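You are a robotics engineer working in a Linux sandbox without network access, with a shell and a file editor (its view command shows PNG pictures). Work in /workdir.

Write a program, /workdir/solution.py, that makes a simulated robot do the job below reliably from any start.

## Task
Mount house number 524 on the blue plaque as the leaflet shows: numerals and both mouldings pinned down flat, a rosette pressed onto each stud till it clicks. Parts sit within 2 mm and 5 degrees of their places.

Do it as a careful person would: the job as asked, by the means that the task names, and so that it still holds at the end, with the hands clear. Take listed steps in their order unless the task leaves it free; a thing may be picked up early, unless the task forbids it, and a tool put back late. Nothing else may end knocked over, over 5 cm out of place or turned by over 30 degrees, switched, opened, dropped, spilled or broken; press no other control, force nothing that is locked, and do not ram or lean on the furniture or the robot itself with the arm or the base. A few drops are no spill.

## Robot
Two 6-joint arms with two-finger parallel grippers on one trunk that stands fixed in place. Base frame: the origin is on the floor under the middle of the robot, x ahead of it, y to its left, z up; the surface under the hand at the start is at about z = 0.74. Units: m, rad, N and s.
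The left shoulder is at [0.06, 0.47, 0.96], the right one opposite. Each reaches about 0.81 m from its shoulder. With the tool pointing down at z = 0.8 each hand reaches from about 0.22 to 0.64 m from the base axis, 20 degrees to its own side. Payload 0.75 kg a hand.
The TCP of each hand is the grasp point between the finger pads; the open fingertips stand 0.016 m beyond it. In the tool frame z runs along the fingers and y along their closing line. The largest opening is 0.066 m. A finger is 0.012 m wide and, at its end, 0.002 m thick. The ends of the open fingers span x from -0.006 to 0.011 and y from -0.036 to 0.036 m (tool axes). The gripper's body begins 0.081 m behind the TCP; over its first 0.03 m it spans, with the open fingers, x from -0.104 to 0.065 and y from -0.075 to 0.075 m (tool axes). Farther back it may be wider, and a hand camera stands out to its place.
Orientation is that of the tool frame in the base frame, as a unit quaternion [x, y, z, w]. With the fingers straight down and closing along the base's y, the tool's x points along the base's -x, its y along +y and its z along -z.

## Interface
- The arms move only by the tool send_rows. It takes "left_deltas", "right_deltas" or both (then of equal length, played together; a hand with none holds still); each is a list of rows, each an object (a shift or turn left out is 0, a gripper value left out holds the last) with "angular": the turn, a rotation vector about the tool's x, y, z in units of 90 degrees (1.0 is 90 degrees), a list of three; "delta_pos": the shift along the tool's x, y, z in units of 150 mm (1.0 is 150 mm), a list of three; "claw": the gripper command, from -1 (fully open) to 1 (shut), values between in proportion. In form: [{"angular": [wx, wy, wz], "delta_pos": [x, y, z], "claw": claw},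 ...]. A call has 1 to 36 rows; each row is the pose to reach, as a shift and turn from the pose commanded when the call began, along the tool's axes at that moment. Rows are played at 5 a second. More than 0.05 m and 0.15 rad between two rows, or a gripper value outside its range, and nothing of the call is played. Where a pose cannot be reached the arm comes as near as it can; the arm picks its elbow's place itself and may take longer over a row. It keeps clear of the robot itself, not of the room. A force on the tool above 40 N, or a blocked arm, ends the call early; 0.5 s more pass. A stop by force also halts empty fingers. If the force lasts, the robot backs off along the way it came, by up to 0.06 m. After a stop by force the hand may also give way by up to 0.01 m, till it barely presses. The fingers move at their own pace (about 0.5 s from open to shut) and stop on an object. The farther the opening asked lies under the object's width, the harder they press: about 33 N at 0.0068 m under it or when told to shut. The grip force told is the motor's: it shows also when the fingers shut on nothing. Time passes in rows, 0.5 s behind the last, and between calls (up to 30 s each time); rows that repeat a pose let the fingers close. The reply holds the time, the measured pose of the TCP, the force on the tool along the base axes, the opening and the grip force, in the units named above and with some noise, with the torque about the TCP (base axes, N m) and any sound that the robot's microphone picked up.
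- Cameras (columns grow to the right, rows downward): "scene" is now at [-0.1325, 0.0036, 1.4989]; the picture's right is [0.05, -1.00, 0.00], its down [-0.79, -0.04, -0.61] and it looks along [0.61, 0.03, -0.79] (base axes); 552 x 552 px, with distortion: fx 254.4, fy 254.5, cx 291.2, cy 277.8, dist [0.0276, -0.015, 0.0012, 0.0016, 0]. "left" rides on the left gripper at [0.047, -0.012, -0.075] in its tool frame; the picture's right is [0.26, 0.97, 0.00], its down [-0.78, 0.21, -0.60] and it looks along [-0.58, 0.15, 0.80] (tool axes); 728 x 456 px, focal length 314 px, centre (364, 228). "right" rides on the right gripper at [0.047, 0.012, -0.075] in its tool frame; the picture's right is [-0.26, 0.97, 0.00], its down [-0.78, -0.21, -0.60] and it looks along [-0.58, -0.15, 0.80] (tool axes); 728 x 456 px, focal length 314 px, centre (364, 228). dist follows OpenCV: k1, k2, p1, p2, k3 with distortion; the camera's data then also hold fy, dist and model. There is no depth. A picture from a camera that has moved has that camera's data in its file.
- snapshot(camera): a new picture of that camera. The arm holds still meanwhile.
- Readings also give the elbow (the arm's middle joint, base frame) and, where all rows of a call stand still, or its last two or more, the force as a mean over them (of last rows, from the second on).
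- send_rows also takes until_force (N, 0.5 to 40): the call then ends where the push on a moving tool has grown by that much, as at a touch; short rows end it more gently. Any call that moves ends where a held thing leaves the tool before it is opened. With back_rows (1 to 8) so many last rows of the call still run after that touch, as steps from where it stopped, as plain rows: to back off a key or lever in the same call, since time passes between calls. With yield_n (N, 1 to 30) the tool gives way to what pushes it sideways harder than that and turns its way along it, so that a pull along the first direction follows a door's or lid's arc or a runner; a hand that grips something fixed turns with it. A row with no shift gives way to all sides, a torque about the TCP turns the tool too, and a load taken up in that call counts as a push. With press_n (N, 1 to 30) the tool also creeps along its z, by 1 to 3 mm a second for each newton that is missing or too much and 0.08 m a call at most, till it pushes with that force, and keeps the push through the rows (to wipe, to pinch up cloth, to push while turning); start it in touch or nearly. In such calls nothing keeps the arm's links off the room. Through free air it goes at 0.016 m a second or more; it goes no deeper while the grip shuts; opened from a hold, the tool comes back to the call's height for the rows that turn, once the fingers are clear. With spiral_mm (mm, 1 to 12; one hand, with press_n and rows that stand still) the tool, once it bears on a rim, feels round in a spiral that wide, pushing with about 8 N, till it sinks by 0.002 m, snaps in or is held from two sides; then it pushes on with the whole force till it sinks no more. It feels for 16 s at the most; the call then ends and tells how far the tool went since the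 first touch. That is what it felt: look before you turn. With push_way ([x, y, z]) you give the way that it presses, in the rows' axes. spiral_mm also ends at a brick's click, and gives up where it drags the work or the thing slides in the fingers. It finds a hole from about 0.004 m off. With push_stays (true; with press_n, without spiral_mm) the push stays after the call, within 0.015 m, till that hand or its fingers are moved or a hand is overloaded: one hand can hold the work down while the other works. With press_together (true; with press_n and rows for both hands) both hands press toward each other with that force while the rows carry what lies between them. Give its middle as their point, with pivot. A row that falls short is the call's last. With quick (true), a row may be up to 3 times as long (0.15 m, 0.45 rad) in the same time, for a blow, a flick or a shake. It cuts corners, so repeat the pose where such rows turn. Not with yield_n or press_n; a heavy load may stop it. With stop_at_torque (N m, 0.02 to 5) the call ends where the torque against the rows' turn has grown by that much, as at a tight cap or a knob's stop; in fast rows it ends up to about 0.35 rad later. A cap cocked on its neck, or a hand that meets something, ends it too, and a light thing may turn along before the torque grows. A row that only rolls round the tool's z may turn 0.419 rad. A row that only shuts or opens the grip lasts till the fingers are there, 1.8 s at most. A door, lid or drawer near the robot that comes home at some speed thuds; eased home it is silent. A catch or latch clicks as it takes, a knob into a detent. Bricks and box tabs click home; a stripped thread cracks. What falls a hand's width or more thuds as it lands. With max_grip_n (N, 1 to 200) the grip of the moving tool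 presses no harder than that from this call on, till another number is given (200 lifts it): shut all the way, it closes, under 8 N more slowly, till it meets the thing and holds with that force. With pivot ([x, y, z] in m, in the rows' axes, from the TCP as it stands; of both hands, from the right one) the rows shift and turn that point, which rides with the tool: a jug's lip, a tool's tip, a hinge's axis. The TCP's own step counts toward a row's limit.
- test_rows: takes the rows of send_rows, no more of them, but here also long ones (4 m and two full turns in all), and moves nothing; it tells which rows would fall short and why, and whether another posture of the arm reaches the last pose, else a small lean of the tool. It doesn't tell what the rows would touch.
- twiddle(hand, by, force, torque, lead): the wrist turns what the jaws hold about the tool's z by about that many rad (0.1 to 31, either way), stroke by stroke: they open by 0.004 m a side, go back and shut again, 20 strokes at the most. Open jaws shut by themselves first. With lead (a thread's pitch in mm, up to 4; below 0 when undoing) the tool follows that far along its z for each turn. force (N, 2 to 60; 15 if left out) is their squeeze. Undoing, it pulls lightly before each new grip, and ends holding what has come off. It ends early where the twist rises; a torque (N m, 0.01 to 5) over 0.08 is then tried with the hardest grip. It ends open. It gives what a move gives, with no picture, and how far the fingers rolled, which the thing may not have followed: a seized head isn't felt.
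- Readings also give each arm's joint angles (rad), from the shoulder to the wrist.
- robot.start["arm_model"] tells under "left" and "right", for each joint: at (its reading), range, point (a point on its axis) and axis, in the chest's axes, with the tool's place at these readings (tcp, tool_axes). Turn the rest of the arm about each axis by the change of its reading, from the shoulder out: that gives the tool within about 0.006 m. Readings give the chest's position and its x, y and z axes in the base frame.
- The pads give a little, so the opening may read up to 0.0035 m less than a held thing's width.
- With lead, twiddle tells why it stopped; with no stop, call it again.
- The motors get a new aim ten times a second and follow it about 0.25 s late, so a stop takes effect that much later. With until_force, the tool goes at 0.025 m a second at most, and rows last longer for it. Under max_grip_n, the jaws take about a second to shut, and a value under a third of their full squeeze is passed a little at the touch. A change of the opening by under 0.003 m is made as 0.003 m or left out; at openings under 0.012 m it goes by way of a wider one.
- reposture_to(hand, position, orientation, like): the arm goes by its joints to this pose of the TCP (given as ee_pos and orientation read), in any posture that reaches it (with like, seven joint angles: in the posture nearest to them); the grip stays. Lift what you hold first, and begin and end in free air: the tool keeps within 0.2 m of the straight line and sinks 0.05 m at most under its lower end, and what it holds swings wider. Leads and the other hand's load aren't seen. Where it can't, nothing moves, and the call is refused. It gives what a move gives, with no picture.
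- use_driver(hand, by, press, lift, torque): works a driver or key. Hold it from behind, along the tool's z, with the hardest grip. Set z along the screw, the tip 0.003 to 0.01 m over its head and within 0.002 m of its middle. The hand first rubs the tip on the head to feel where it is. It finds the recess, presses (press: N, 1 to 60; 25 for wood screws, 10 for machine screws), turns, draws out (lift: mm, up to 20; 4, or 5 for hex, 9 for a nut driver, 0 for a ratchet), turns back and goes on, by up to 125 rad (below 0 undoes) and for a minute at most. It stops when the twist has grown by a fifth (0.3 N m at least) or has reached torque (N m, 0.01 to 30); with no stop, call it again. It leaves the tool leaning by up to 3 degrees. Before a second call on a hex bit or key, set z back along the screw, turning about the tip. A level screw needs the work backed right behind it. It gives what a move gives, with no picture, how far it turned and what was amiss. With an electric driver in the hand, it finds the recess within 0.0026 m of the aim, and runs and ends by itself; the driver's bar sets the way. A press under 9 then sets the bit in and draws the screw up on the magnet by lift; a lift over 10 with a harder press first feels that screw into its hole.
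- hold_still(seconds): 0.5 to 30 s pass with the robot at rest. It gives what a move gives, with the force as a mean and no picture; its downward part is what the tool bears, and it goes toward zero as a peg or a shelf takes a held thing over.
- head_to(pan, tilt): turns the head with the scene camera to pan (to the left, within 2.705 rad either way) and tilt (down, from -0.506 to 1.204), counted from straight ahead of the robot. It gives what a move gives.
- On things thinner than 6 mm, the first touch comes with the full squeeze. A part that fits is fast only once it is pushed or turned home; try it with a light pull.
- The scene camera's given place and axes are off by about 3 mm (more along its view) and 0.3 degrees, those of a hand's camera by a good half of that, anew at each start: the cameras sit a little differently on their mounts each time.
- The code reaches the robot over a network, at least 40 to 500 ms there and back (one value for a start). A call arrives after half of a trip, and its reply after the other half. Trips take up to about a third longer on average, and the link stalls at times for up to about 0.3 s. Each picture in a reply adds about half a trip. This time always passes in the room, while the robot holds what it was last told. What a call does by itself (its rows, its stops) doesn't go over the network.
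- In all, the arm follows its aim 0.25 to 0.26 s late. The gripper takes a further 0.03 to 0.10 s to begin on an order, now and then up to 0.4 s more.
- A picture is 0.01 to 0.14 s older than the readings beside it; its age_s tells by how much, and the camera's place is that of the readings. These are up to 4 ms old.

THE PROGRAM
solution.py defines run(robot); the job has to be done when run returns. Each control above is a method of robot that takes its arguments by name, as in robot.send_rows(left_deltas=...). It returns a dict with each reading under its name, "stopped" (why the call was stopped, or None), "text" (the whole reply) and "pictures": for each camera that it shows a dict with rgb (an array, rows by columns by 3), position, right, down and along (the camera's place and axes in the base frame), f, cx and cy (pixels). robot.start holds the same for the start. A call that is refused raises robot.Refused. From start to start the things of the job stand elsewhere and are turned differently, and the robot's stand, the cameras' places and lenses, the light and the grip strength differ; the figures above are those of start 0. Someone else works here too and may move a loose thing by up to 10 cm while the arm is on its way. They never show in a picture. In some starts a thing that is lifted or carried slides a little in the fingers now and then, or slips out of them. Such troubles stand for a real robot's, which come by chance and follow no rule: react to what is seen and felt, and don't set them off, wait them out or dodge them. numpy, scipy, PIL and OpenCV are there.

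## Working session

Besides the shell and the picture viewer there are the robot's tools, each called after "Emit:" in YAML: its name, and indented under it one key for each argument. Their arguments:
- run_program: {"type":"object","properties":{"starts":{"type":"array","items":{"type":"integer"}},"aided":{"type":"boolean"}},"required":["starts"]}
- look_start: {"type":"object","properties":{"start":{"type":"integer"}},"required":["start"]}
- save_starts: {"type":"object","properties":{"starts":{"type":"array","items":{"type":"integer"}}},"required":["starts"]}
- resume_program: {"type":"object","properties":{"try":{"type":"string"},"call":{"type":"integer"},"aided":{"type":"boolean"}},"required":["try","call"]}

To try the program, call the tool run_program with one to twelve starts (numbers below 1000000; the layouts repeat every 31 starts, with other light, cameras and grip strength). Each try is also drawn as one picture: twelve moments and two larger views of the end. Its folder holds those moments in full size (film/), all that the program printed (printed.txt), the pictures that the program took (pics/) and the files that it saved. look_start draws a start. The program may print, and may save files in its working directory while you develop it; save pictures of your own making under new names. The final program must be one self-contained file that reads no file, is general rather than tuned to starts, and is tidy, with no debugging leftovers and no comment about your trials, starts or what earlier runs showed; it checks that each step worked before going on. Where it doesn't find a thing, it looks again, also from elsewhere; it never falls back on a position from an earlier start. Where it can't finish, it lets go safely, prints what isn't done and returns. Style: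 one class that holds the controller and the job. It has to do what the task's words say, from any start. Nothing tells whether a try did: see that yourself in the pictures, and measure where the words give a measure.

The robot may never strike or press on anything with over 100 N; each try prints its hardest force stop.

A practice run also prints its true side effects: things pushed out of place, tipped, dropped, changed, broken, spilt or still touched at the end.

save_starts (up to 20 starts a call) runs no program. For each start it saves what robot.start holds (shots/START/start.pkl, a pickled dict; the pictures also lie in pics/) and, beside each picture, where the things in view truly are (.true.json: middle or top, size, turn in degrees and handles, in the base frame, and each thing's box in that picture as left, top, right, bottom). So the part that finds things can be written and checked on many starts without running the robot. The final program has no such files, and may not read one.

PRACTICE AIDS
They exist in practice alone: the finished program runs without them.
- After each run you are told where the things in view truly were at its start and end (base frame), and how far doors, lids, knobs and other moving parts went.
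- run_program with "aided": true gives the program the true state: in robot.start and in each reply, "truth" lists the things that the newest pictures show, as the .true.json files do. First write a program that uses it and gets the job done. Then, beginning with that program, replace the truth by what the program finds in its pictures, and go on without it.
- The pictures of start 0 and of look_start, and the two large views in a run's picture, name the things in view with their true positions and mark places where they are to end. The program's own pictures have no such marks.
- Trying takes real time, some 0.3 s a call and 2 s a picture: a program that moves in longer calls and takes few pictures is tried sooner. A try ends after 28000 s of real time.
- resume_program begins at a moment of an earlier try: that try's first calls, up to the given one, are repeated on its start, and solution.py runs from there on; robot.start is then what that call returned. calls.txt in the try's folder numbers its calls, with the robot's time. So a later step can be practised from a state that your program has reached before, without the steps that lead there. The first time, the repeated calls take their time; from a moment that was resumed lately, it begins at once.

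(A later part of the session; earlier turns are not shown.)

```bash
cd /workdir; cat src/d_job.py
```

```text
    # ------------------------------------------------------------------ drawing the plaque within reach

    def clearance_map(self, extra):
        """A function that tells how far points on the table lie from the trays, the robot's base and a further spot."""
        cell, corner = 5 * MM, np.array([0.0, -0.9])
        free = np.zeros((361, 201), np.uint8)
        free[:, int(TABLE_FREE[0] / cell):int(TABLE_FREE[1] / cell)] = 1
        things = [carry(frame, at_height(TRAYS[hand].outline, 0))[:, :2] for hand, frame in self.trays.items()]
        for outline in things + [extra]:
            cv2.fillConvexPoly(free, cv2.convexHull(np.round((outline - corner) / cell).astype(np.int32)), 0)
        distance = (cv2.distanceTransform(free, cv2.DIST_L2, 3) - cv2.distanceTransform(1 - free, cv2.DIST_L2, 3)) * cell
        return lambda points: self.sample(distance, (points[..., :2] - corner) / cell)

    @staticmethod
    def dragged(plaques, studs, shifts):
        """Where plaques end when each is drawn by a stud, about which it is free to turn."""
        places, yaws = carry(plaques, studs[:, None])[:, 0], heading(plaques)
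        bearing, radius = np.arctan2(studs[:, 1], studs[:, 0]), np.linalg.norm(studs, axis=1)
        for _ in range(12):
            across = np.cos(yaws + bearing) * shifts[:, 1] - np.sin(yaws + bearing) * shifts[:, 0]
            yaws = yaws + across / 12 * radius / (radius ** 2 + DRAG_RADIUS ** 2)
        return flat(*(places + shifts).T, yaws) @ flat(*(-studs).T, 0)

    @staticmethod
    def poking(arm, point, lean=None):
        """Tool pose that faces away from the shoulder with the fingertips at a point, leaning as little as it can."""
        away = (point - arm.shoulder)[:2]
        if lean is None:
            lean = np.arcsin(np.clip((np.linalg.norm(away) - 0.565) / 0.216, 0, 0.65))
        return pointing(point, np.arctan2(away[1], away[0]), lean)

    def strokes(self, plaques, clearance):
        """All strokes that may follow some poses of the plaque: whence, arm, stud, shift, outcome and cost; or None."""
        arms, studs = [arm for arm in self.arms.values() if not arm.load], self.uncovered(STUDS)
        shifts = np.vstack([at_height(circle(length), 0) for length in (0.04, 0.08, 0.12, 0.17, 0.23)])
        whence, arm, stud, shift = np.indices((len(plaques), len(arms), len(studs), len(shifts))).reshape(4, -1)
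        start = carry(plaques, studs)[whence, stud]
        ends = np.array([start, start + shifts[shift]])
        reach = np.linalg.norm((ends - np.array([each.shoulder for each in arms])[arm])[..., :2], axis=2)
        off_base = ends[..., 0] - TABLE_FREE[0]
        able = (reach.max(0) < 0.64) & (reach.min(0) > 0.36) & (off_base[0] > 0.04) & (off_base[1] > 0.055)
        if not able.any():
            return None
        whence, arm, stud, shift = whence[able], arm[able], studs[stud[able]], shifts[shift[able]]
        cost = 1 + 3 * np.linalg.norm(shift, axis=1) + (np.maximum(reach.max(0)[able] - 0.57, 0) / 0.06) ** 2
        margin = np.minimum(clearance(carry(plaques, RIM)).min(1), 0.02)[whence]
        for share in (0.25, 0.5, 0.75, 1):
            outcome = self.dragged(plaques[whence], stud, share * shift)
            cost += (np.maximum(margin - clearance(carry(outcome, RIM)).min(1), 0) / 0.012) ** 2
        cost += (np.maximum(TABLE_FREE[0] + 0.055 - carry(outcome, studs)[..., 0].min(1), 0) / 0.008) ** 2
        return whence, [arms[i] for i in arm], stud, shift, outcome, cost

    def placing_strain(self, step, plaques, tools):
        """Strain of placing a part, for each pose of the plaque, each tool pose on the part and each way round."""
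        seats = step.seat @ flat(0, 0, 0, step.part.turns)
        return self.strain(step.arm, plaques[:, None, None] @ (seats @ tools[:, None]))

    def hardship(self, step, picking, plaques):
        """For poses of the plaque: the strain of a step, given that of its grips at picking, and that of the steps soon after."""
        def least(later, picking=None):
            count = later.part.usual.sum() // len(later.part.turns)
            extra = 0 if picking is None else picking.reshape(-1, count).min(0) - picking.min()
            return (self.placing_strain(later, plaques, later.part.grips[:count]).min(2) + extra).min(1)

        rest = [np.minimum(least(later), 4) for later in self.steps
                if later is not step and not later.done and later.part.hand == step.part.hand]
        return np.minimum(least(step, picking), 8 + 20 * self.distance(step.arm, plaques @ step.seat)), sum(rest)

    def plan_stroke(self, step, lying, picking):
        """The first of up to two strokes that ease the coming steps most, or None if the plaque lies well enough."""
        plaques = self.plaque()[None]
        now, later = self.hardship(step, picking, plaques)
        if now[0] < 1.2 or not len(self.uncovered(STUDS)):
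            return None
        clearance = self.clearance_map(carry(lying, step.part.body)[:, :2])
        best, choice, spent, firsts = (2 * now + later)[0] - 0.3, None, np.zeros(1), None
        for _ in range(2):
            strokes = self.strokes(plaques, clearance)
            if not strokes:
                break
            whence, arms, studs, shifts, plaques, cost = strokes
            firsts = [firsts[i] for i in whence] if firsts else list(zip(arms, studs, shifts))
            now, later = self.hardship(step, picking, plaques)
            spent = spent[whence] + cost
            total = spent + 2 * now + later
            if total.min() < best:
                best, choice = total.min(), firsts[total.argmin()]
            keep = np.argsort(total)[:30]
            plaques, spent, firsts = plaques[keep], spent[keep], [firsts[i] for i in keep]
        return choice

    def drag(self, arm, stud, shift):
        """Draws the plaque over the table by a stud."""
        self.calibrate(arm)
        start = carry(self.plaque(), stud)
        lean = max(np.arccos(-self.poking(arm, point)[2, 2]) for point in (start, start + shift))

        def at(height, share=0.0):
            return self.poking(arm, carry(self.plaque(), stud) + share * shift + (0, 0, height + 5 * MM * np.sin(lean)), lean)

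        self.travel(arm, at(0.035))
        if not self.sight_plaque(self.look(arm.hand)):
            self.find_plaque(arm)
            if np.linalg.norm(carry(self.plaque(), stud) - start) > 0.01:
                return
            self.travel(arm, at(0.035))
        self.move(arm, at(0.014), stride=0.004, ease=True, learn=True, opening=0.028)
        self.creep(arm, at(-2 * MM), learn=False)
        self.sink_to(arm, at(1 * MM))
        if self.push(arm) > TOUCH:
            self.relax(arm)
        self.set_fingers(arm, 0)
        before = self.true_tool(arm)
        try:
            if abs(self.gap(arm) - STUD_WIDTH) > 2 * MM:
                raise RuntimeError("the stud was missed")
            count = int(np.ceil(np.linalg.norm(shift) / 0.02))
            self.move(arm, *[at(-3 * MM, share) for share in np.arange(1, count + 1) / count], stride=0.008)
            self.relax(arm)
        finally:
            went = (carry(self.true_tool(arm), TIP) - carry(before, TIP)) * (1, 1, 0)
            self.reset_plaque(self.dragged(self.plaque()[None], stud[None], went[None])[0], 0.006, 0.08)
        self.set_fingers(arm, 0.028)
        self.find_plaque(arm)

    # ------------------------------------------------------------------ finding and taking a part

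    def refine(self, view, part, frame, spread, reaches=(14, 10, 7, 5, 3, 2, 2)):
        """Fits a part that lies at about a pose; the result's spread serves as that of the next look."""
        found = self.fit([(view, part.shape, np.eye(4))], inverse(view.camera) @ frame, spread, reaches)
        if part.other_shape and found.support < (0.8 if part is MOULDING else 0.55):
            other = self.fit([(view, part.other_shape, np.eye(4))], inverse(view.camera) @ frame, spread, reaches)
            found = other if other.support > found.support + 0.15 else found
        found.spread = np.linalg.inv(np.linalg.inv(spread) + found.info / 6) + doubt(0.7, 0.25)
        return found

    def refit(self, view, part, frame, spread):
        """Fits a part from its expected pose and, unless the picture bears that out well, from six starts round it."""
        found = self.refine(view, part, frame, spread)
        shifts = np.r_[np.eye(3), -np.eye(3)] * 6 * MM if found.support < 0.85 else []
        return max([found] + [self.refine(view, part, pose(shift) @ frame, spread) for shift in shifts],
                   key=lambda other: other.support + 0.1 * (other is found))

    def is_on_plaque(self, frame):
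        return np.all(np.abs(carry(inverse(self.plaque()), frame[:3, 3])[:2]) < BOARD.max(0))

    def is_spoken_for(self, part, frame):
        """Whether a part fitted at a pose is rather the hanger or a mounted part. An unlike part may lie on top of that."""
        middle = carry(inverse(self.plaque()) @ frame, np.array([0, 0, part.body[:, 2].min() / 2]))
        taken = [(step.seat[:3, 3], step.part.shape.outline, np.inf if step.part is part else 1 * MM)
                 for step in self.steps if step.done and step.part.shape.colour is part.shape.colour]
        return any(np.all(np.abs(middle - top)[:2] < np.abs(outline).max(0) + 8 * MM) and middle[2] < top[2] + above
                   for top, outline, above in taken + [(HANGER, circle(0.008), np.inf)])

    def is_orange(self, view, part, found):
        """Whether most of what lies within a fitted outline is too red to be gold."""
        pixels = self.project(view, found.seen, 0.6 * part.body + 0.4 * part.body.mean(0))[None]
        red, green, blue = np.log(self.sample(view.rgb, pixels)[self.sample(view.free, pixels) > 0] + 12).T
        return 2 * (red - green > 0.33 * np.maximum(red - blue, 0.3)).sum() > len(red)

    def marks_shown(self, view, part, found):
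        """How well the marks on a part's underside bear out a fitted pose; below 0 if they should show and do not."""
        if inverse(found.seen)[2, 3] > part.body[:, 2].min():
            view = self.without(view, (found.seen, part.body))
        fits = [self.fit([(view, mark, np.eye(4))], found.seen, doubt((1, 0.7, 0.7), 0.01), (5, 3, 2)) for mark in part.marks]
        return min(sum(each.count - 0.25 * each.shown for each in fits) / 15, 1)

    def pins_stand_up(self, view, found):
        """Whether a moulding that is fitted with its back upwards shows the grey spot of a pin on its gold."""
        rgb, free, places = self.top_view(view, found.seen @ pose((0, 0, -THICK - 2 * MM)), (0.135, 0.012), 0.5 * MM)
        level = lustre(cv2.GaussianBlur(rgb, (0, 0), 1.5)) * free
        around = np.maximum(ndimage.grey_closing(level, (15, 1)), ndimage.grey_closing(level, (1, 25)))
        near_pin = np.all(np.abs(np.abs(places) - (0.095, 0, 0)) < (0.015, 2.2 * MM, 1), axis=2)
        return found.frame[2, 2] < -0.7 and (free & near_pin & (level < np.minimum(around - 0.35, 0.45))).sum() >= 10

    def find_ends(self, view, frame, spread, *reaches, any_depth=False):
        """The pose of a moulding, slid along itself to where its ends show best. Its known length can tell its depth."""
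        def best(*ends):
            return max(fits, key=lambda found: found.support + 0.025 * np.minimum(found.sides[list(ends)], 5).sum()).frame

        fits = [self.refine(view, MOULDING, frame @ pose((x * MM, 0, 0)), spread, *reaches) for x in (0, -13, 13, -26, 26)]
        if any_depth:
            eye, ends = view.camera[:3, 3], np.array([carry(best(end), BAR_ENDS[end]) for end in (0, 1)])
            middle = eye + (ends.mean(0) - eye) * np.ptp(BAR_ENDS) / np.linalg.norm(ends[1] - ends[0])
            fits.append(self.refine(view, MOULDING, pose(middle, best(0, 1)[:3, :3]), spread, *reaches))
        return best(0, 1)

    def recognise(self, view, part, frame, spread, *reaches, attitudes=None):
        """Fits a part that may have fallen, in each of its attitudes; returns the one that the picture bears out best."""
        middle, fits = pose((0, 0, part.body[:, 2].min() / 2)), []
        if part is MOULDING and not attitudes:
            frame = self.find_ends(view, frame, spread, *reaches, any_depth=True)
        for turn in attitudes or part.attitudes:
            change = middle @ pose(turn=np.multiply(turn, DEG)) @ inverse(middle)
            back = adjoint(inverse(change))
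            found = self.refine(view, part, frame @ change, back @ spread @ back.T, *reaches)
            marks = 1 if part is MOULDING and self.pins_stand_up(view, found) else self.marks_shown(view, part, found)
            found.rank, found.change = found.support + 0.5 * marks + 0.06 * (found.frame[2, 2] - np.any(turn)), change
            fits.append(found)
        return max(fits, key=lambda found: found.rank)

    def tilted_matches(self, view, part, frame):
        """The best matches of a numeral's face or back, at any tilt, near a pose."""
        planes = [flat(*frame[:3, 3], yaw) @ pose(turn=(0, tilt, 0)) for tilt in np.array([0, 22, 44, 90, 140, 160, 180]) * DEG
                  for yaw in np.linspace(0, 2 * np.pi, 1 + round(12 * np.sin(tilt)), endpoint=False)]
        ray, matches = unit(view.camera[:3, 3] - frame[:3, 3]), []
        for plane in planes:
            if abs(plane[:3, 2] @ ray) > 0.35:
                score, match = self.search(view, plane, (0.065, 0.065), part.shape, 2.5 * MM, np.arange(0, 360, 9) * DEG)[0]
                matches.append((score, match @ pose((0, 0, THICK * (plane[:3, 2] @ ray < 0)))))
        return [match for score, match in sorted(matches, key=lambda entry: -entry[0])[:5] if score > 0.5]

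    def spot(self, view, step, middle, half):
        """A step's part around a place in a view, or None. Of several, it is the fallen one or the one hardest to reach."""
        part, fallen = step.part, step.fallen
        is_solid = part.shape.solid is not None
        radius = np.linalg.norm(part.shape.outline, axis=1).max()
        yaws = np.arange(0, 2 * np.pi / len(part.turns), 4 * MM / radius)
        plane = pose((*middle[:2], (TABLE + 16 * MM if fallen else part.rest) - 4 * MM * is_solid))
        finds = []
        for score, frame in self.search(view, plane, (half, half), part.shape, 2 * MM, yaws, 7):
            ray = unit(view.camera[:3, 3] - frame[:3, 3])
            higher = pose(ray / ray[2] * (FACE - TRAY_FLOOR)) @ frame
            frame = raised(higher if self.is_on_plaque(higher) else frame, 4 * MM * is_solid)
            unlikely = score < (0.4 if fallen else 0.5) or frame[0, 3] > TABLE_FREE[1] + 0.07
            if unlikely or self.is_spoken_for(part, raised(frame, 0.02 * fallen)):
                continue
            for guess in self.tilted_matches(view, part, frame) if fallen and not is_solid else [frame]:
                depth = np.r_[ray @ guess[:3, :3], 0, 0, 0] * 8 * MM
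                askew = 5 if fallen else (0.5, 0.5, 2) if is_solid else (3, 3, 4)
< truncated lines 231-521 >
...seat, offset, *aims):
        """Lowers the load to one height over its seat after the other, till it stands on something; returns its height."""
        for aim in aims:
            self.creep(arm, self.holding_at(arm, seat, aim, offset), learn=False)
            height = self.load_height(arm, seat).mean()
            if height > aim + 3 * MM:
                break
        return height

    def wiggle(self, arm, seat, offset, height):
        """Turns and shifts a part that stands on its pins to and fro under a light push, so that they find their holes."""
        pins = arm.load.part.pins
        line = (pins[1] - pins[0])[:2]
        phases = np.linspace(0, 1, 25)[1:]
        self.move(arm, *[self.holding_at(arm, seat, height, offset + 2 * MM * np.sin(2 * np.pi * phase) * unit(line),
                                         5 * MM / np.linalg.norm(line) * np.sin(6 * np.pi * phase)) for phase in phases], force=5)

    def measure_standing(self, view):
        """Only one end of a held moulding shows. Standing on both pins it is level, which tells how far it has slid."""
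        load = view.arm.load
        frame = self.true_tool(view.arm, view.q) @ load.held
        level = raised(frame @ pose(turn=(0, frame[2, 0], 0)), FACE - load.part.pins[0, 2] - frame[2, 3])
        spread = doubt((8, 0.5, 0.2), (0.3, 0.05, 0.4))
        found = self.refine(view, MOULDING, self.find_ends(view, level, spread), spread)
        if found.support > 0.6 and found.sides[:2].max() >= 2:
            load.taken = load.held = view.arm.mount @ found.seen

    def slip_on(self, arm, seat, offset):
        """Lowers a rosette over its stud; tells whether it went on or stayed standing on the stud's head."""
        for aim in (4 * MM, 1.5 * MM):
            self.creep(arm, self.holding_at(arm, seat, aim, offset), learn=False)
            place = (inverse(self.plaque() @ seat) @ self.true_tool(arm) @ arm.load.held)[:3, 3]
            if place[2] < 3.5 * MM:
                break
            if place[2] > 5 * MM and np.linalg.norm(place[:2] - offset) > 1.9 * MM:
                return False
        self.follow(arm, [self.joints(arm)], force=5)
        return self.load_height(arm, seat).max() < 4.3 * MM

    def pin_in(self, arm, seat, offset):
        """Lowers a part's pins into their holes, feeling round if it stands on them; tells whether they went in.

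        A part that lies deep in the hand stays some way up, since the fingertips come to stand on the plaque.
        """
        height = self.lower(arm, seat, offset, 8.5 * MM, 4 * MM, -2 * MM)
        if height > 2.5 * MM:
            self.wiggle(arm, seat, offset, height)
            self.lower(arm, seat, offset, 4 * MM, -2 * MM)
        self.loosen_plaque(1.5 * MM, 0.4 * DEG)
        self.watch(arm, seat)
        heights, fingertips = self.load_height(arm, seat), carry(self.true_tool(arm), BLADE)[:, 2].min()
        return heights.max() < 4.5 * MM or (heights.mean() < 6.5 * MM and fingertips < FACE + 1.5 * MM)

    def engage(self, arm, seat):
        """Brings the load from above its seat into it, with a new aim for each attempt."""
        part = arm.load.part
        for offset in FEELERS:
            self.move(arm, self.holding_at(arm, seat, part.entry + 0.016), stride=0.004, ease=True, learn=True)
            self.creep(arm, self.holding_at(arm, seat, part.entry + 5 * MM, offset))
            self.watch(arm)
            if (self.slip_on(arm, seat, offset) or self.snapped) if part.snaps else self.pin_in(arm, seat, offset):
                return
            self.move(arm, raised(self.true_tool(arm), 0.02), stride=0.004, ease=True)
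            self.loosen_plaque(1.5 * MM, 0.4 * DEG)
            self.watch(arm)
        raise RuntimeError("the part did not find its place")

    def place(self, arm, step):
        """Carries the load to its place, sets it in and lets go."""
        for attempt in range(3):
            strain = self.placing_strain(step, self.plaque()[None], inverse(arm.load.held)[None])[0, 0]
            seat = step.seat @ flat(0, 0, 0, step.part.turns[strain.argmin()])
            if self.posture(arm, self.holding_at(arm, seat, 0)) is None:
                self.put_down(arm, step)
                raise RuntimeError("its place is out of reach")
            self.travel(arm, self.holding_at(arm, seat, 0.048))
            before = self.plaque()
            if self.watch(arm) or attempt == 2:
                break
            self.find_plaque(arm)
            if np.linalg.norm((self.plaque() - before)[:2, 3]) < 4 * MM:
                self.travel(arm, self.holding_at(arm, seat, 0.048))
                break
        step.delivered, step.last_seen = True, carry(self.plaque(), step.seat[:3, 3])
        self.engage(arm, seat)
        self.let_go(arm)

    def let_go(self, arm):
        self.relax(arm)
        opening, arm.load = arm.load.width + arm.load.part.margins[1], None
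        self.set_fingers(arm, opening)
        self.loosen_plaque(2 * MM, 0.5 * DEG)
        self.rise(arm)

    def put_down(self, arm, step):
        """Sets the load back where it was taken or, if the hand cannot get there, on the bare table."""
        goal = arm.load.berth
        if any(self.posture(arm, raised(goal, height)) is None for height in (0, 0.03, 0.06)):
            goal = self.free_spot(arm, goal)
        self.travel(arm, raised(goal, 0.028))
        self.creep(arm, raised(goal, 0.014))
        self.creep(arm, raised(goal, 0.002), learn=False)
        self.note_fall(step, (goal @ arm.load.held)[:3, 3])
        self.let_go(arm)

    def press(self, arm, step):
        """Presses a rosette with the shut fingertips till it snaps. Tells whether it sat on its stud, and so was pressed."""
        def at(height):
            return self.poking(arm, carry(self.plaque(), step.seat[:3, 3]) + (0, 0, height))

        self.travel(arm, at(0.045))
        view = self.look(arm.hand)
        self.sight_plaque(view)
        resting = raised(self.plaque() @ step.seat, 2 * MM)
        found = self.refine(view, ROSETTE, resting, doubt((0.7, 0.7, 3), ROSETTE.rocking))
        if found.support < 0.4 or found.frame[2, 3] > resting[2, 3] + 3.5 * MM:
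            return False
        self.set_fingers(arm, 0)
        self.move(arm, at(0.014), stride=0.004, ease=True, learn=True)
        self.creep(arm, at(2 * MM), learn=False)
        for force in range(11, 27, 3):
            if not self.snapped and self.push(arm) < FIRM:
                self.follow(arm, [self.joints(arm)], force=force)
        self.relax(arm)
        self.loosen_plaque(2 * MM, 0.5 * DEG)
        self.rise(arm)
        return True

    def judge(self, view, step):
        """A step's part at its place in a view (None if it does not show there), and whether it is seated."""
        part, seat = step.part, self.plaque() @ step.seat
        fit = self.recognise if step.fallen and part is MOULDING else self.refine
        found = fit(view, part, seat, doubt((0.7, 0.7, 3), part.rocking))
        if found.support < 0.65 or found.count < 30:
            return None, False
        spots = part.pins * (1, 1, 0)
        misses = carry(inverse(seat) @ found.frame, spots) - spots
        return found, np.all(np.abs(misses) < np.array([2.0, 2.0, 2.0 if part.snaps else 3.0]) * MM)

    def inspect(self, arm, step):
        """Judges a step's place from close by, looking again from elsewhere unless the part is plainly seated."""
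        found = None
        for height in (0.07, 0.1, 0.085):
            points = carry(self.plaque() @ step.seat, step.part.body[::2])
            around = carry(self.plaque(), np.vstack([RINGS, RIM]))
            worth = np.r_[np.full(len(points), 3 / len(points)), np.full(len(around), 1 / len(around))]
            yaws = heading(self.true_tool(arm) @ FINGERS_DOWN) + np.array([-30, 0, 30]) * DEG * (1 + 2 * (height > 0.07))
            self.travel(arm, self.vantage(arm, np.vstack([points, around]), worth, height, yaws))
            view = self.look(arm.hand)
            if not self.sight_plaque(self.without(view, (inverse(view.camera) @ self.plaque() @ step.seat, step.part.body))):
                self.find_plaque(arm)
                continue
            view.camera = self.true_tool(arm, view.q) @ arm.mount
            found, seated = self.judge(view, step)
            if seated or (found and height > 0.07):
                return found, seated
        return found, False

    # ------------------------------------------------------------------ the job

    def fetch(self, step):
        """Finds a step's part, draws the plaque within reach if need be, and takes the part; returns the arm that has it."""
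        step.fallen |= step.delivered and step.found is None
        found, step.found, step.delivered, self.snapped = step.found, None, False, False
        for leeway in (0.02, 0.03, 0.05, 0.08):
            found = found or self.locate(step)
            if found.support > 0.9:
                step.last_seen = found.frame[:3, 3]
            for _ in range(5):
                lying = self.levelled(step.part, found.frame)
                taker, picking = self.choose_arms(step, lying)
                stroke = self.plan_stroke(step, lying, picking)
                if stroke is None:
                    break
                riding = inverse(self.plaque()) @ found.frame if self.is_on_plaque(found.frame) else None
                self.drag(*stroke)
                found.frame = found.frame if riding is None else self.plaque() @ riding
            for arm in (step.arm, taker):
                self.calibrate(arm)
            found = self.pick(taker, step, found, leeway)
            if taker.load:
                return taker
        raise RuntimeError("the part does not lie still")

    def note_fall(self, step, place):
        """From now on, this part and its like are looked for near a place and in any attitude."""
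        for like in self.steps:
            if like.part is step.part:
                like.fallen, like.last_seen = True, place

    def recover(self, step):
        """After a failed check: frees and lifts the hands, and lays down a part that has failed to go in again and again."""
        busy = [arm for arm in self.arms.values() if arm.load or not arm.parked]
        for arm in busy:
            if arm.load and self.gap(arm) < arm.load.width / 2:
                arm.load = None
                self.note_fall(step, self.true_tool(arm)[:3, 3])
            elif step.part.snaps and self.snapped:
                arm.load = None
            self.relax(arm)
            if not arm.load and self.gap(arm) < FULL_OPEN - 0.005:
                self.set_fingers(arm, self.gap(arm) + 0.012)
        self.loosen_plaque(3 * MM, 1 * DEG)
        for arm in sorted(busy, key=lambda arm: arm.load is not None):
            self.rise(arm)
            if arm.load:
                arm.load.setbacks += 1
                if arm.load.setbacks >= 2:
                    self.put_down(arm, step)

    def secure(self, step):
        """Tells whether a part that was set in is seated. A rosette is first pressed till it clicks, or three times over."""
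        for _ in range(3):
            if step.part.snaps and not self.snapped and not self.press(step.arm, step):
                return False
            step.found, seated = self.inspect(step.arm, step)
            if not (step.part.snaps and step.found):
                break
            if self.snapped:
                return True
        return seated

    def mount(self, step):
        """Does one step of the leaflet and checks it. After trouble it begins anew, unless the part is at its place by then."""
        troubled = False
        for step.setbacks in range(12):
            try:
                if troubled:
                    self.recover(step)
                holder = next((arm for arm in self.arms.values() if arm.load), None)
                if holder or not (troubled and step.delivered and self.inspect(step.arm, step)[0]):
                    holder = holder or self.fetch(step)
                    step.arm = holder if holder.load.from_above else self.partner(holder)
                    if step.arm is not holder:
                        self.hand_over(holder, step)
                    self.place(step.arm, step)
                if self.secure(step):
                    step.done = True
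                    print(f"{step.name}: mounted")
                    return
                print(f"{step.name}: not seated; trying again")
                troubled = False
            except self.troubles as trouble:
                print(f"{step.name}: {trouble}; trying again")
                troubled = True
        raise RuntimeError(f"the {step.name} could not be mounted")

    def next_step(self):
        """The leaflet's next step, or None. Of like parts, whose order is free, it is the one farthest from the arm."""
        waiting = [step for step in self.steps if not step.done]
        return max((step for step in waiting if step.part is waiting[0].part), default=None,
                   key=lambda step: self.distance(step.arm, self.plaque() @ step.seat))

    def review(self):
        """Looks the finished plaque over, and marks as not done what has come loose since it was mounted."""
        arm = self.steps[-1].arm
        view = self.view_plaque(arm, self.plaque(), 0.12)
        seen = self.sight_plaque(view)
        for step in [step for step in self.steps if not (seen and self.judge(view, step)[1])]:
            step.found, seated = self.inspect(arm, step)
            step.done = seated or bool(step.part.snaps and step.found)
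            if step.done and not seated:
                self.snapped = False
                self.press(step.arm, step)

    def finish(self, step):
        """Lays down what is still held and takes both hands away, with a second round for what fails in the first."""
        for arm in 2 * list(self.arms.values()):
            try:
                self.recover(step)
                if arm.load:
                    self.put_down(arm, step)
                self.park(arm)
            except self.troubles as trouble:
                print(f"The {arm.hand} hand could not be cleared: {trouble}")

    def work(self):
        step = self.steps[0]
        try:
            for arm in self.arms.values():
                self.calibrate_mount(arm)
            self.calibrate(self.arms["left"], self.survey())
            for _ in range(3):
                while self.next_step():
                    step = self.next_step()
                    self.mount(step)
                self.review()
                if not self.next_step():
                    break
        except self.troubles as trouble:
            print(f"Stopped: {trouble}")
        self.finish(step)
        missing = [step.name for step in self.steps if not step.done]
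        print("Not done: " + ", ".join(missing) if missing else "House number 524 is mounted.")


def run(robot):
    Mounter(robot).work()
```

```bash
cd /workdir; cat tmp/e55.py; echo ------; cat tmp/e54.py; echo -----; grep -n "def lustre" -A12 src/a_head.py; grep -n "def top_view" -A22 src/c_see.py; grep -n "glare\|free =" src/*.py | head -20; grep -ln "pins_stand_up" tmp/*.py
```

```text
from e54 import *
rows=[]
for i in (448,450,452):
    v=view(i); step=m.steps[3]; m.sight_plaque(m.without(v,(inverse(v.camera)@m.plaque()@step.seat,step.part.body))); v.camera=m.true_tool(arm,v.q)@arm.mount
    step.fallen=True; m.fits=[]; m.judge(v,step); f=[x for x in m.fits if hasattr(x,'rank')][2]
    rgb, free, places = m.top_view(v, f.seen @ pose((0, 0, -THICK - 2 * MM)), (0.135, 0.012), 0.5 * MM)
    level = lustre(cv2.GaussianBlur(rgb, (0, 0), 1.5)) * free
    around = np.maximum(ndimage.grey_closing(level, (15, 1)), ndimage.grey_closing(level, (1, 25)))
    near_pin = np.all(np.abs(np.abs(places) - (0.095, 0, 0)) < (0.015, 2.2 * MM, 1), axis=2)
    hit=free & near_pin & (level < np.minimum(around - 0.35, 0.45)); print(i,hit.sum(),m.pins_stand_up(v,f),m.marks_shown(v,MOULDING,f),rgb[hit].mean(0) if hit.any() else '')
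    a=rgb.copy(); a[hit]=(255,0,0); rows+=[rgb,a]
save([cv2.resize(r,None,fx=2.5,fy=2.5) for r in rows],1)
------
from rp import *
D='/workdir/runs/054_start151'
calls=[l.split() for l in open(D+'/calls.txt')]; snaps=[int(c[0]) for c in calls if c[3]=='snapshot']
pics=dict(zip(snaps,sorted((p for p in glob.glob(D+'/pics/*.png') if not os.path.basename(p).startswith('000')),key=lambda f:int(os.path.basename(f).split('_')[0]))))
def picture(p): return dict(json.load(open(p[:-4] + '.json')), rgb=cv2.imread(p)[:, :, ::-1].copy())
class B(Mounter):
    def joints(m,arm): return arm.q.copy() if hasattr(arm,'q') else Mounter.joints(m,arm)
    def gap(m,arm): return FULL_OPEN
    def refine(m,*a):
        f=super().refine(*a); m.fits.append(f); return f
m=B(SimpleNamespace(start=pickle.load(open('/workdir/shots/151/start.pkl','rb')),Refused=KeyError)); m.fits=[]
for a in m.arms.values(): m.calibrate_mount(a)
arm=m.arms['right']
def view(i):
    p=picture(pics[i]); T=m.told_camera(p)@inverse(arm.told_mount); arm.q=m.solve(arm,T,m.rough_joints(arm,T)); return m.make_view('right',p)
for s in m.steps: s.done=True
v=view(446); g=m.guess_plaque(v,flat(.375,.006,FACE,104.5*DEG)); m.reset_plaque(g,.007,.05)
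for i in (446,448,450,452,454,457,444,446): print(i,m.sight_plaque(view(i)),mm(m.plaque()))
if __name__=='__main__':
  ims=[]
  for i in (446,448,450,452):
    v=view(i); step=m.steps[3]; m.sight_plaque(m.without(v,(inverse(v.camera)@m.plaque()@step.seat,step.part.body))); v.camera=m.true_tool(arm,v.q)@arm.mount
    for fallen in (False,True):
        step.fallen=fallen; m.fits=[]; f,ok=m.judge(v,step); seat=m.plaque()@step.seat
        print(i,fallen,ok,f and round(f.support,2))
        for x in m.fits:
            if not fallen or hasattr(x,'rank'): print('     ',round(x.support,2),round(getattr(x,'rank',0),2),x.sides,mm(inverse(seat)@x.frame))
    ims.append(draw(m,v,(f or m.fits[-4]).seen,MOULDING.shape))
  save(ims,2)
-----
136:def lustre(rgb, trust=1.0):
137-    """Goldness that is the same for all shades of the metal and does not fade in a highlight."""
138-    return np.minimum(goldness(rgb) + 0.6 * trust * glare(rgb), 0.95)
139-
140-
141-def sheen(rgb):
142-    """Lustre along lines, in which a highlight does not count if the ground at the line's outer end glares as well."""
143-    return lustre(rgb, 1 - glare(rgb[:, -6:]).max(1, keepdims=True))
144-
145-
146-def deep_gold(rgb):
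147-    """Goldness that is blind to wood against the table."""
148-    return np.clip(goldness(rgb), 0.6, 1.1)
56:    def top_view(self, view, seen, half, step):
57-        """The picture resampled on the plane z = 0 of a frame, its mask, and the place of each sample."""
58-        xs, ys = (np.arange(-n, n + 1) * step for n in np.round(np.array(half) / step))
59-        places = np.stack(np.broadcast_arrays(xs[None], ys[:, None], 0.0), -1)
60-        pixels = self.project(view, seen, places)
61-        return self.sample(view.rgb, pixels), self.sample(view.free, pixels) > 0, places
62-
63-    def blank_view(self, arm):
64-        """What the hand's camera will have free, with the fingers open or round their load."""
65-        view = self.make_view(arm.hand, arm.first_picture)
66-        view.free[12:-12, 12:-12] = 1
67-        view.free = cv2.erode(view.free, np.ones((19, 19), np.uint8))
68-        return self.without_load(self.without_fingers(view, self.gap(arm) if arm.load else FULL_OPEN))
69-
70-    def clarity(self, view, cameras, points):
71-        """How well each of some points on the table would show from each of some camera poses, from 0 to 1."""
72-        rays = points - cameras[:, None, :3, 3]
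73-        distance = np.linalg.norm(rays, axis=2)
74-        visible = self.sample(view.free, self.project(view, inverse(cameras), points)) > 0
75-        return visible * np.clip(-rays[..., 2] / distance * 3 - 1.1, 0, 1) * np.minimum(0.25 / distance, 1) ** 2
76-
77-    def vantage(self, arm, points, worth, height, yaws=np.arange(0, 360, 45) * DEG):
78-        """An easy tool pose, with the fingertips so high above the table, that shows most of what is worth seeing."""
src/a_head.py:132:def glare(rgb):
src/a_head.py:138:    return np.minimum(goldness(rgb) + 0.6 * trust * glare(rgb), 0.95)
src/a_head.py:142:    """Lustre along lines, in which a highlight does not count if the ground at the line's outer end glares as well."""
src/a_head.py:143:    return lustre(rgb, 1 - glare(rgb[:, -6:]).max(1, keepdims=True))
src/c_see.py:29:        free = view.free.copy()
src/c_see.py:67:        view.free = cv2.erode(view.free, np.ones((19, 19), np.uint8))
src/c_see.py:136:        free = self.sample(view.free, line) > 0
src/d_job.py:6:        free = np.zeros((361, 201), np.uint8)
tmp/e55.py
```

```bash
cd /workdir; sed -n 230,400p src/d_job.py
```

```text
                askew = 5 if fallen else (0.5, 0.5, 2) if is_solid else (3, 3, 4)
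                spread = doubt((4, 4, 1), 12 if part.snaps and self.is_on_plaque(guess) else askew) + np.outer(depth, depth)
                found = (self.recognise if fallen else self.refine)(view, part, guess, spread, (8, 6, 4, 3, 2, 2))
                found.rank = found.support + (0.15 * (found.sides.min() >= 2) if fallen and part is not MOULDING else score)
                if fallen and is_solid and step.last_seen is not None:
                    away = np.linalg.norm((carry(found.frame, part.body) - step.last_seen)[:, :2], axis=1).min()
                    found.rank -= min(3 * away, 0.5)
                mistaken = self.is_spoken_for(part, found.frame) or (is_solid and self.is_orange(view, part, found))
                if found.support > 0.6 and not mistaken:
                    finds.append(found)
        best = max(finds, key=lambda found: found.rank, default=None)
        if fallen or not is_solid:
            return best
        slack = 0.4 if part is MOULDING else 0.25
        rivals = [found for found in finds if min(found.support - 1.1, found.rank - best.rank) > -slack]
        return max(rivals, key=lambda found: self.distance(view.arm, found.frame), default=best)

    def locate(self, step):
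        """Looks for a step's part: first where it was last seen and in its tray, then all over the table with both hands."""
        home = self.arms[step.part.hand]
        x, y = np.meshgrid(np.arange(0.24, 0.78, 0.03), np.arange(-0.69, 0.7, 0.03))
        places = np.c_[x.ravel(), y.ravel(), np.full(x.size, step.part.rest)]
        in_tray = np.all(np.abs(carry(inverse(self.trays[home.hand]), places))[:, :2] < TRAYS[home.hand].outline[2], axis=1)
        worth = 1.0 * (places[:, 1] * np.sign(home.shoulder[1]) > -0.3) + 0.1 + 20 * in_tray
        if step.last_seen is not None:
            worth += 100 * np.exp(-(np.linalg.norm((places - step.last_seen)[:, :2], axis=1) / 0.07) ** 2)
        for attempt in range(16):
            arm = self.partner(home) if attempt // 4 % 2 and attempt > 5 else home
            step.fallen |= attempt >= 3
            self.calibrate(arm)
            yaws = np.array([-25, 0, 25] if attempt < 3 else range(0, 360, 45)) * DEG
            self.travel(arm, self.vantage(arm, places, worth, (0.16, 0.19, 0.13)[attempt % 3], yaws))
            view = self.look(arm.hand)
            found = self.spot(view, step, carry(view.camera, np.array([0, -0.03, 0.28])), 0.28)
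            if found:
                return found
            worth *= 1 - 0.85 * self.clarity(self.without_fingers(view, FULL_OPEN - 0.016), view.camera[None], places)[0]
        raise RuntimeError("the part is not to be found")

    def picking_strain(self, arm, part, lying):
        """Strain of each grip on a part at a pose; more if it is unusual, needs a handover, spans a rim or has missed."""
        tools = lying @ part.grips
        strain = self.strain(arm, tools) + 1.5 * ~part.usual + 5 * ~part.from_above
        for frame, outline in [(self.plaque(), BOARD)] + [(self.trays[hand], TRAYS[hand].outline) for hand in TRAYS]:
            local = inverse(frame) @ tools
            beyond = (np.abs(carry(local, TIP)[:, :2]) - outline.max(0)) / 0.022
            strain += 4 * (beyond.max(1) < 1.5) * (np.exp(-beyond ** 2) * np.abs(local[:, :2, 1])).sum(1)
        for missed in self.missed_grips:
            apart = np.linalg.norm(carry(tools, TIP) - carry(missed, TIP), axis=1)
            strain += 2.5 * ((apart < 0.012) & (np.abs(tools[:, :3, 1] @ missed[:3, 1]) > 0.9))
        return strain

    def choose_arms(self, step, lying):
        """Settles which arm is to place a part; returns the arm that is to take it and its grips' strain for placing it."""
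        part = step.part
        options = [(self.picking_strain(arm, part, lying), arm) for arm in self.arms.values()]
        strain, taker = min(options, key=lambda option: option[0].min() + 3 * (option[1].hand != part.hand))
        if not np.isfinite(strain.min()):
            raise RuntimeError("the part lies out of reach")
        direct = part.from_above[strain.argmin()]
        step.arm = taker if direct else self.partner(taker)
        return taker, strain[part.from_above] if direct else np.zeros(part.from_above.sum())

    def choose_grip(self, arm, step, lying):
        """The number of the grip that is easiest both for taking and for placing a part; after setbacks, another easy one."""
        part = step.part
        cost = self.picking_strain(arm, part, lying)
        if arm is step.arm:
            cost += np.where(part.from_above, self.placing_strain(step, self.plaque()[None], part.grips)[0].min(1), np.inf)
        else:
            for number in np.flatnonzero(np.isfinite(cost)):
                cost[number] += self.crowding(part, part.grips[number], part.widths[number]).min()
        cost += 0.3 * step.setbacks * np.random.default_rng(step.setbacks).random(len(cost))
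        for best in np.argsort(cost)[:np.isfinite(cost).sum()]:
            if all(self.posture(arm, raised(lying @ part.grips[best], height)) is not None for height in (0, 0.06)):
                return best
        raise RuntimeError("no grip reaches both the part and its place")

    def peek(self, arm, part, lying, grip):
        """A pose over a part, turned as for gripping it, from which all of it shows."""
        back, height = (grid.ravel() for grid in np.meshgrid(np.arange(0, 0.17, 0.015), (0.035, 0.06, 0.09)))
        tool = lying @ grip
        along = unit(tool[:2, 0])
        tools = flat(back * along[0], back * along[1], height, 0) @ tool
        shown = (self.clarity(self.blank_view(arm), tools @ arm.mount, carry(lying, 1.15 * part.body)) > 0).mean(1)
        order = np.argsort(back + 2 * height - 2 * shown + 0.02 * self.strain(arm, tools))
        return next((tools[i] for i in order if self.posture(arm, tools[i]) is not None), raised(tool, 0.035))

    @staticmethod
    def levelled(part, frame):
        """A part's measured pose, set level if it is nearly so. A rosette's round outline tells little of its tilt."""
        return flat(*frame[:3, 3], heading(frame)) if frame[2, 2] > np.cos((20 if part is ROSETTE else 4) * DEG) else frame

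    def pick(self, arm, step, found, leeway):
        """Closes in on a part, looking twice more, takes it and lifts it. If it lies far otherwise than thought, returns how."""
        part, rough = step.part, found
        choice = self.choose_grip(arm, step, self.levelled(part, rough.frame))
        grip, width = part.grips[choice], part.widths[choice]
        self.travel(arm, self.peek(arm, part, self.levelled(part, rough.frame), grip))
        view = self.look(arm.hand)
        found = (self.recognise if step.fallen else self.refine)(view, part, rough.frame, rough.spread + doubt(2, 0.4))
        if found.support < 0.7 or found.sides.min() < 2:
            found = self.spot(view, step, rough.frame[:3, 3], 0.16)
            if not found or (found.sides[:2].min() if step.setbacks < 2 else found.sides[:2].max()) < 2:
                raise RuntimeError("the part is no longer where it was")
        found.frame = max(found.frame @ flat(0, 0, 0, part.turns), key=lambda frame: (frame * rough.frame)[:3, :3].sum())
        if np.linalg.norm(twist(inverse(rough.frame) @ found.frame) * [1, 1, 1, 0.07, 0.07, 0.07]) > leeway:
            return found
        step.last_seen = found.frame[:3, 3]

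        def above(height):
            tool = self.levelled(part, found.frame) @ grip
            return pose(height * unit((0, 0, 1) - tool[2, 1] * tool[:3, 1])) @ tool

        self.move(arm, above(0.034), stride=0.012)
        self.move(arm, above(0.02), stride=0.003, ease=True, learn=True)
        found = self.refit(self.look(arm.hand), part, found.frame, found.spread)
        if found.support < 0.6:
            raise RuntimeError("the part is no longer where it was")
        lying = self.levelled(part, found.frame)
        for margin in (part.margins[int(self.is_on_plaque(lying))], 5 * MM):
            self.move(arm, above(0), stride=0.003, ease=True, learn=True, opening=width + margin)
            self.sink_to(arm, above(0))
            if self.true_tool(arm)[2, 3] < above(3.5 * MM)[2, 3]:
                break
            self.move(arm, raised(self.true_tool(arm), 4 * MM), ease=True, opening=width + 5 * MM)
        self.take_hold(arm, part, lying, choice)
        self.rise(arm)
        view = self.look(arm.hand)
        if part is MOULDING and abs(self.gap(arm) - width) < 3 * MM:
            self.correct_roll(view)
        self.check_load(view)
        return None

    def correct_roll(self, view):
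        """Settles which side of a held moulding is up, by its pins and by the fingers' gap: it is wider than it is thick."""
        arm, load = view.arm, view.arm.load
        rolled = (self.gap(arm) < 10.4 * MM) != (load.width < 10.4 * MM)
        turns = MOULDING.attitudes[int(rolled)::2]
        found = self.recognise(view, MOULDING, self.true_tool(arm) @ load.held, doubt((3, 1, 1), 1), attitudes=turns)
        if found.support < 0.3 and not rolled:
            return
        load.held = load.taken = load.held @ found.change
        load.width, load.from_above = self.gap(arm), load.held[2, 2] < -0.7

    def take_hold(self, arm, part, frame, choice):
        """Shuts the fingers on a part at a pose and checks that they have it."""
        grip, width = part.grips[choice], part.widths[choice]
        self.set_fingers(arm, 0)
        if abs(self.gap(arm) - width) > 3.5 * MM:
            self.missed_grips.append(frame @ grip)
            raise RuntimeError("the grip missed the part")
        miss = twist(inverse(self.true_tool(arm)) @ frame @ grip) * [1, 0, 1, 0, 1, 0]
        held = nudged(np.eye(4), miss) @ inverse(grip)
        arm.load = SimpleNamespace(part=part, width=width, from_above=part.from_above[choice], held=held, taken=held,
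                                   berth=self.true_tool(arm), unseen=0, setbacks=0)

    def check_load(self, view):
        """Measures how the part sits in the fingers; it may have slid between the pads."""
        arm = view.arm
        load, part = arm.load, arm.load.part
        if self.gap(arm) < load.width / 2:
            raise RuntimeError("the part has slipped out of the fingers")

        def attempt(start, millimetres, degrees):
            spread = doubt(millimetres, degrees, inverse(start) @ pose(TIP - (0, 0, 3 * MM)))
            return self.refine(view, part, self.true_tool(arm, view.q) @ start, spread)

        def merit(found):
            return found.support + 0.15 * (found.sides[:2].max() >= 2)
```

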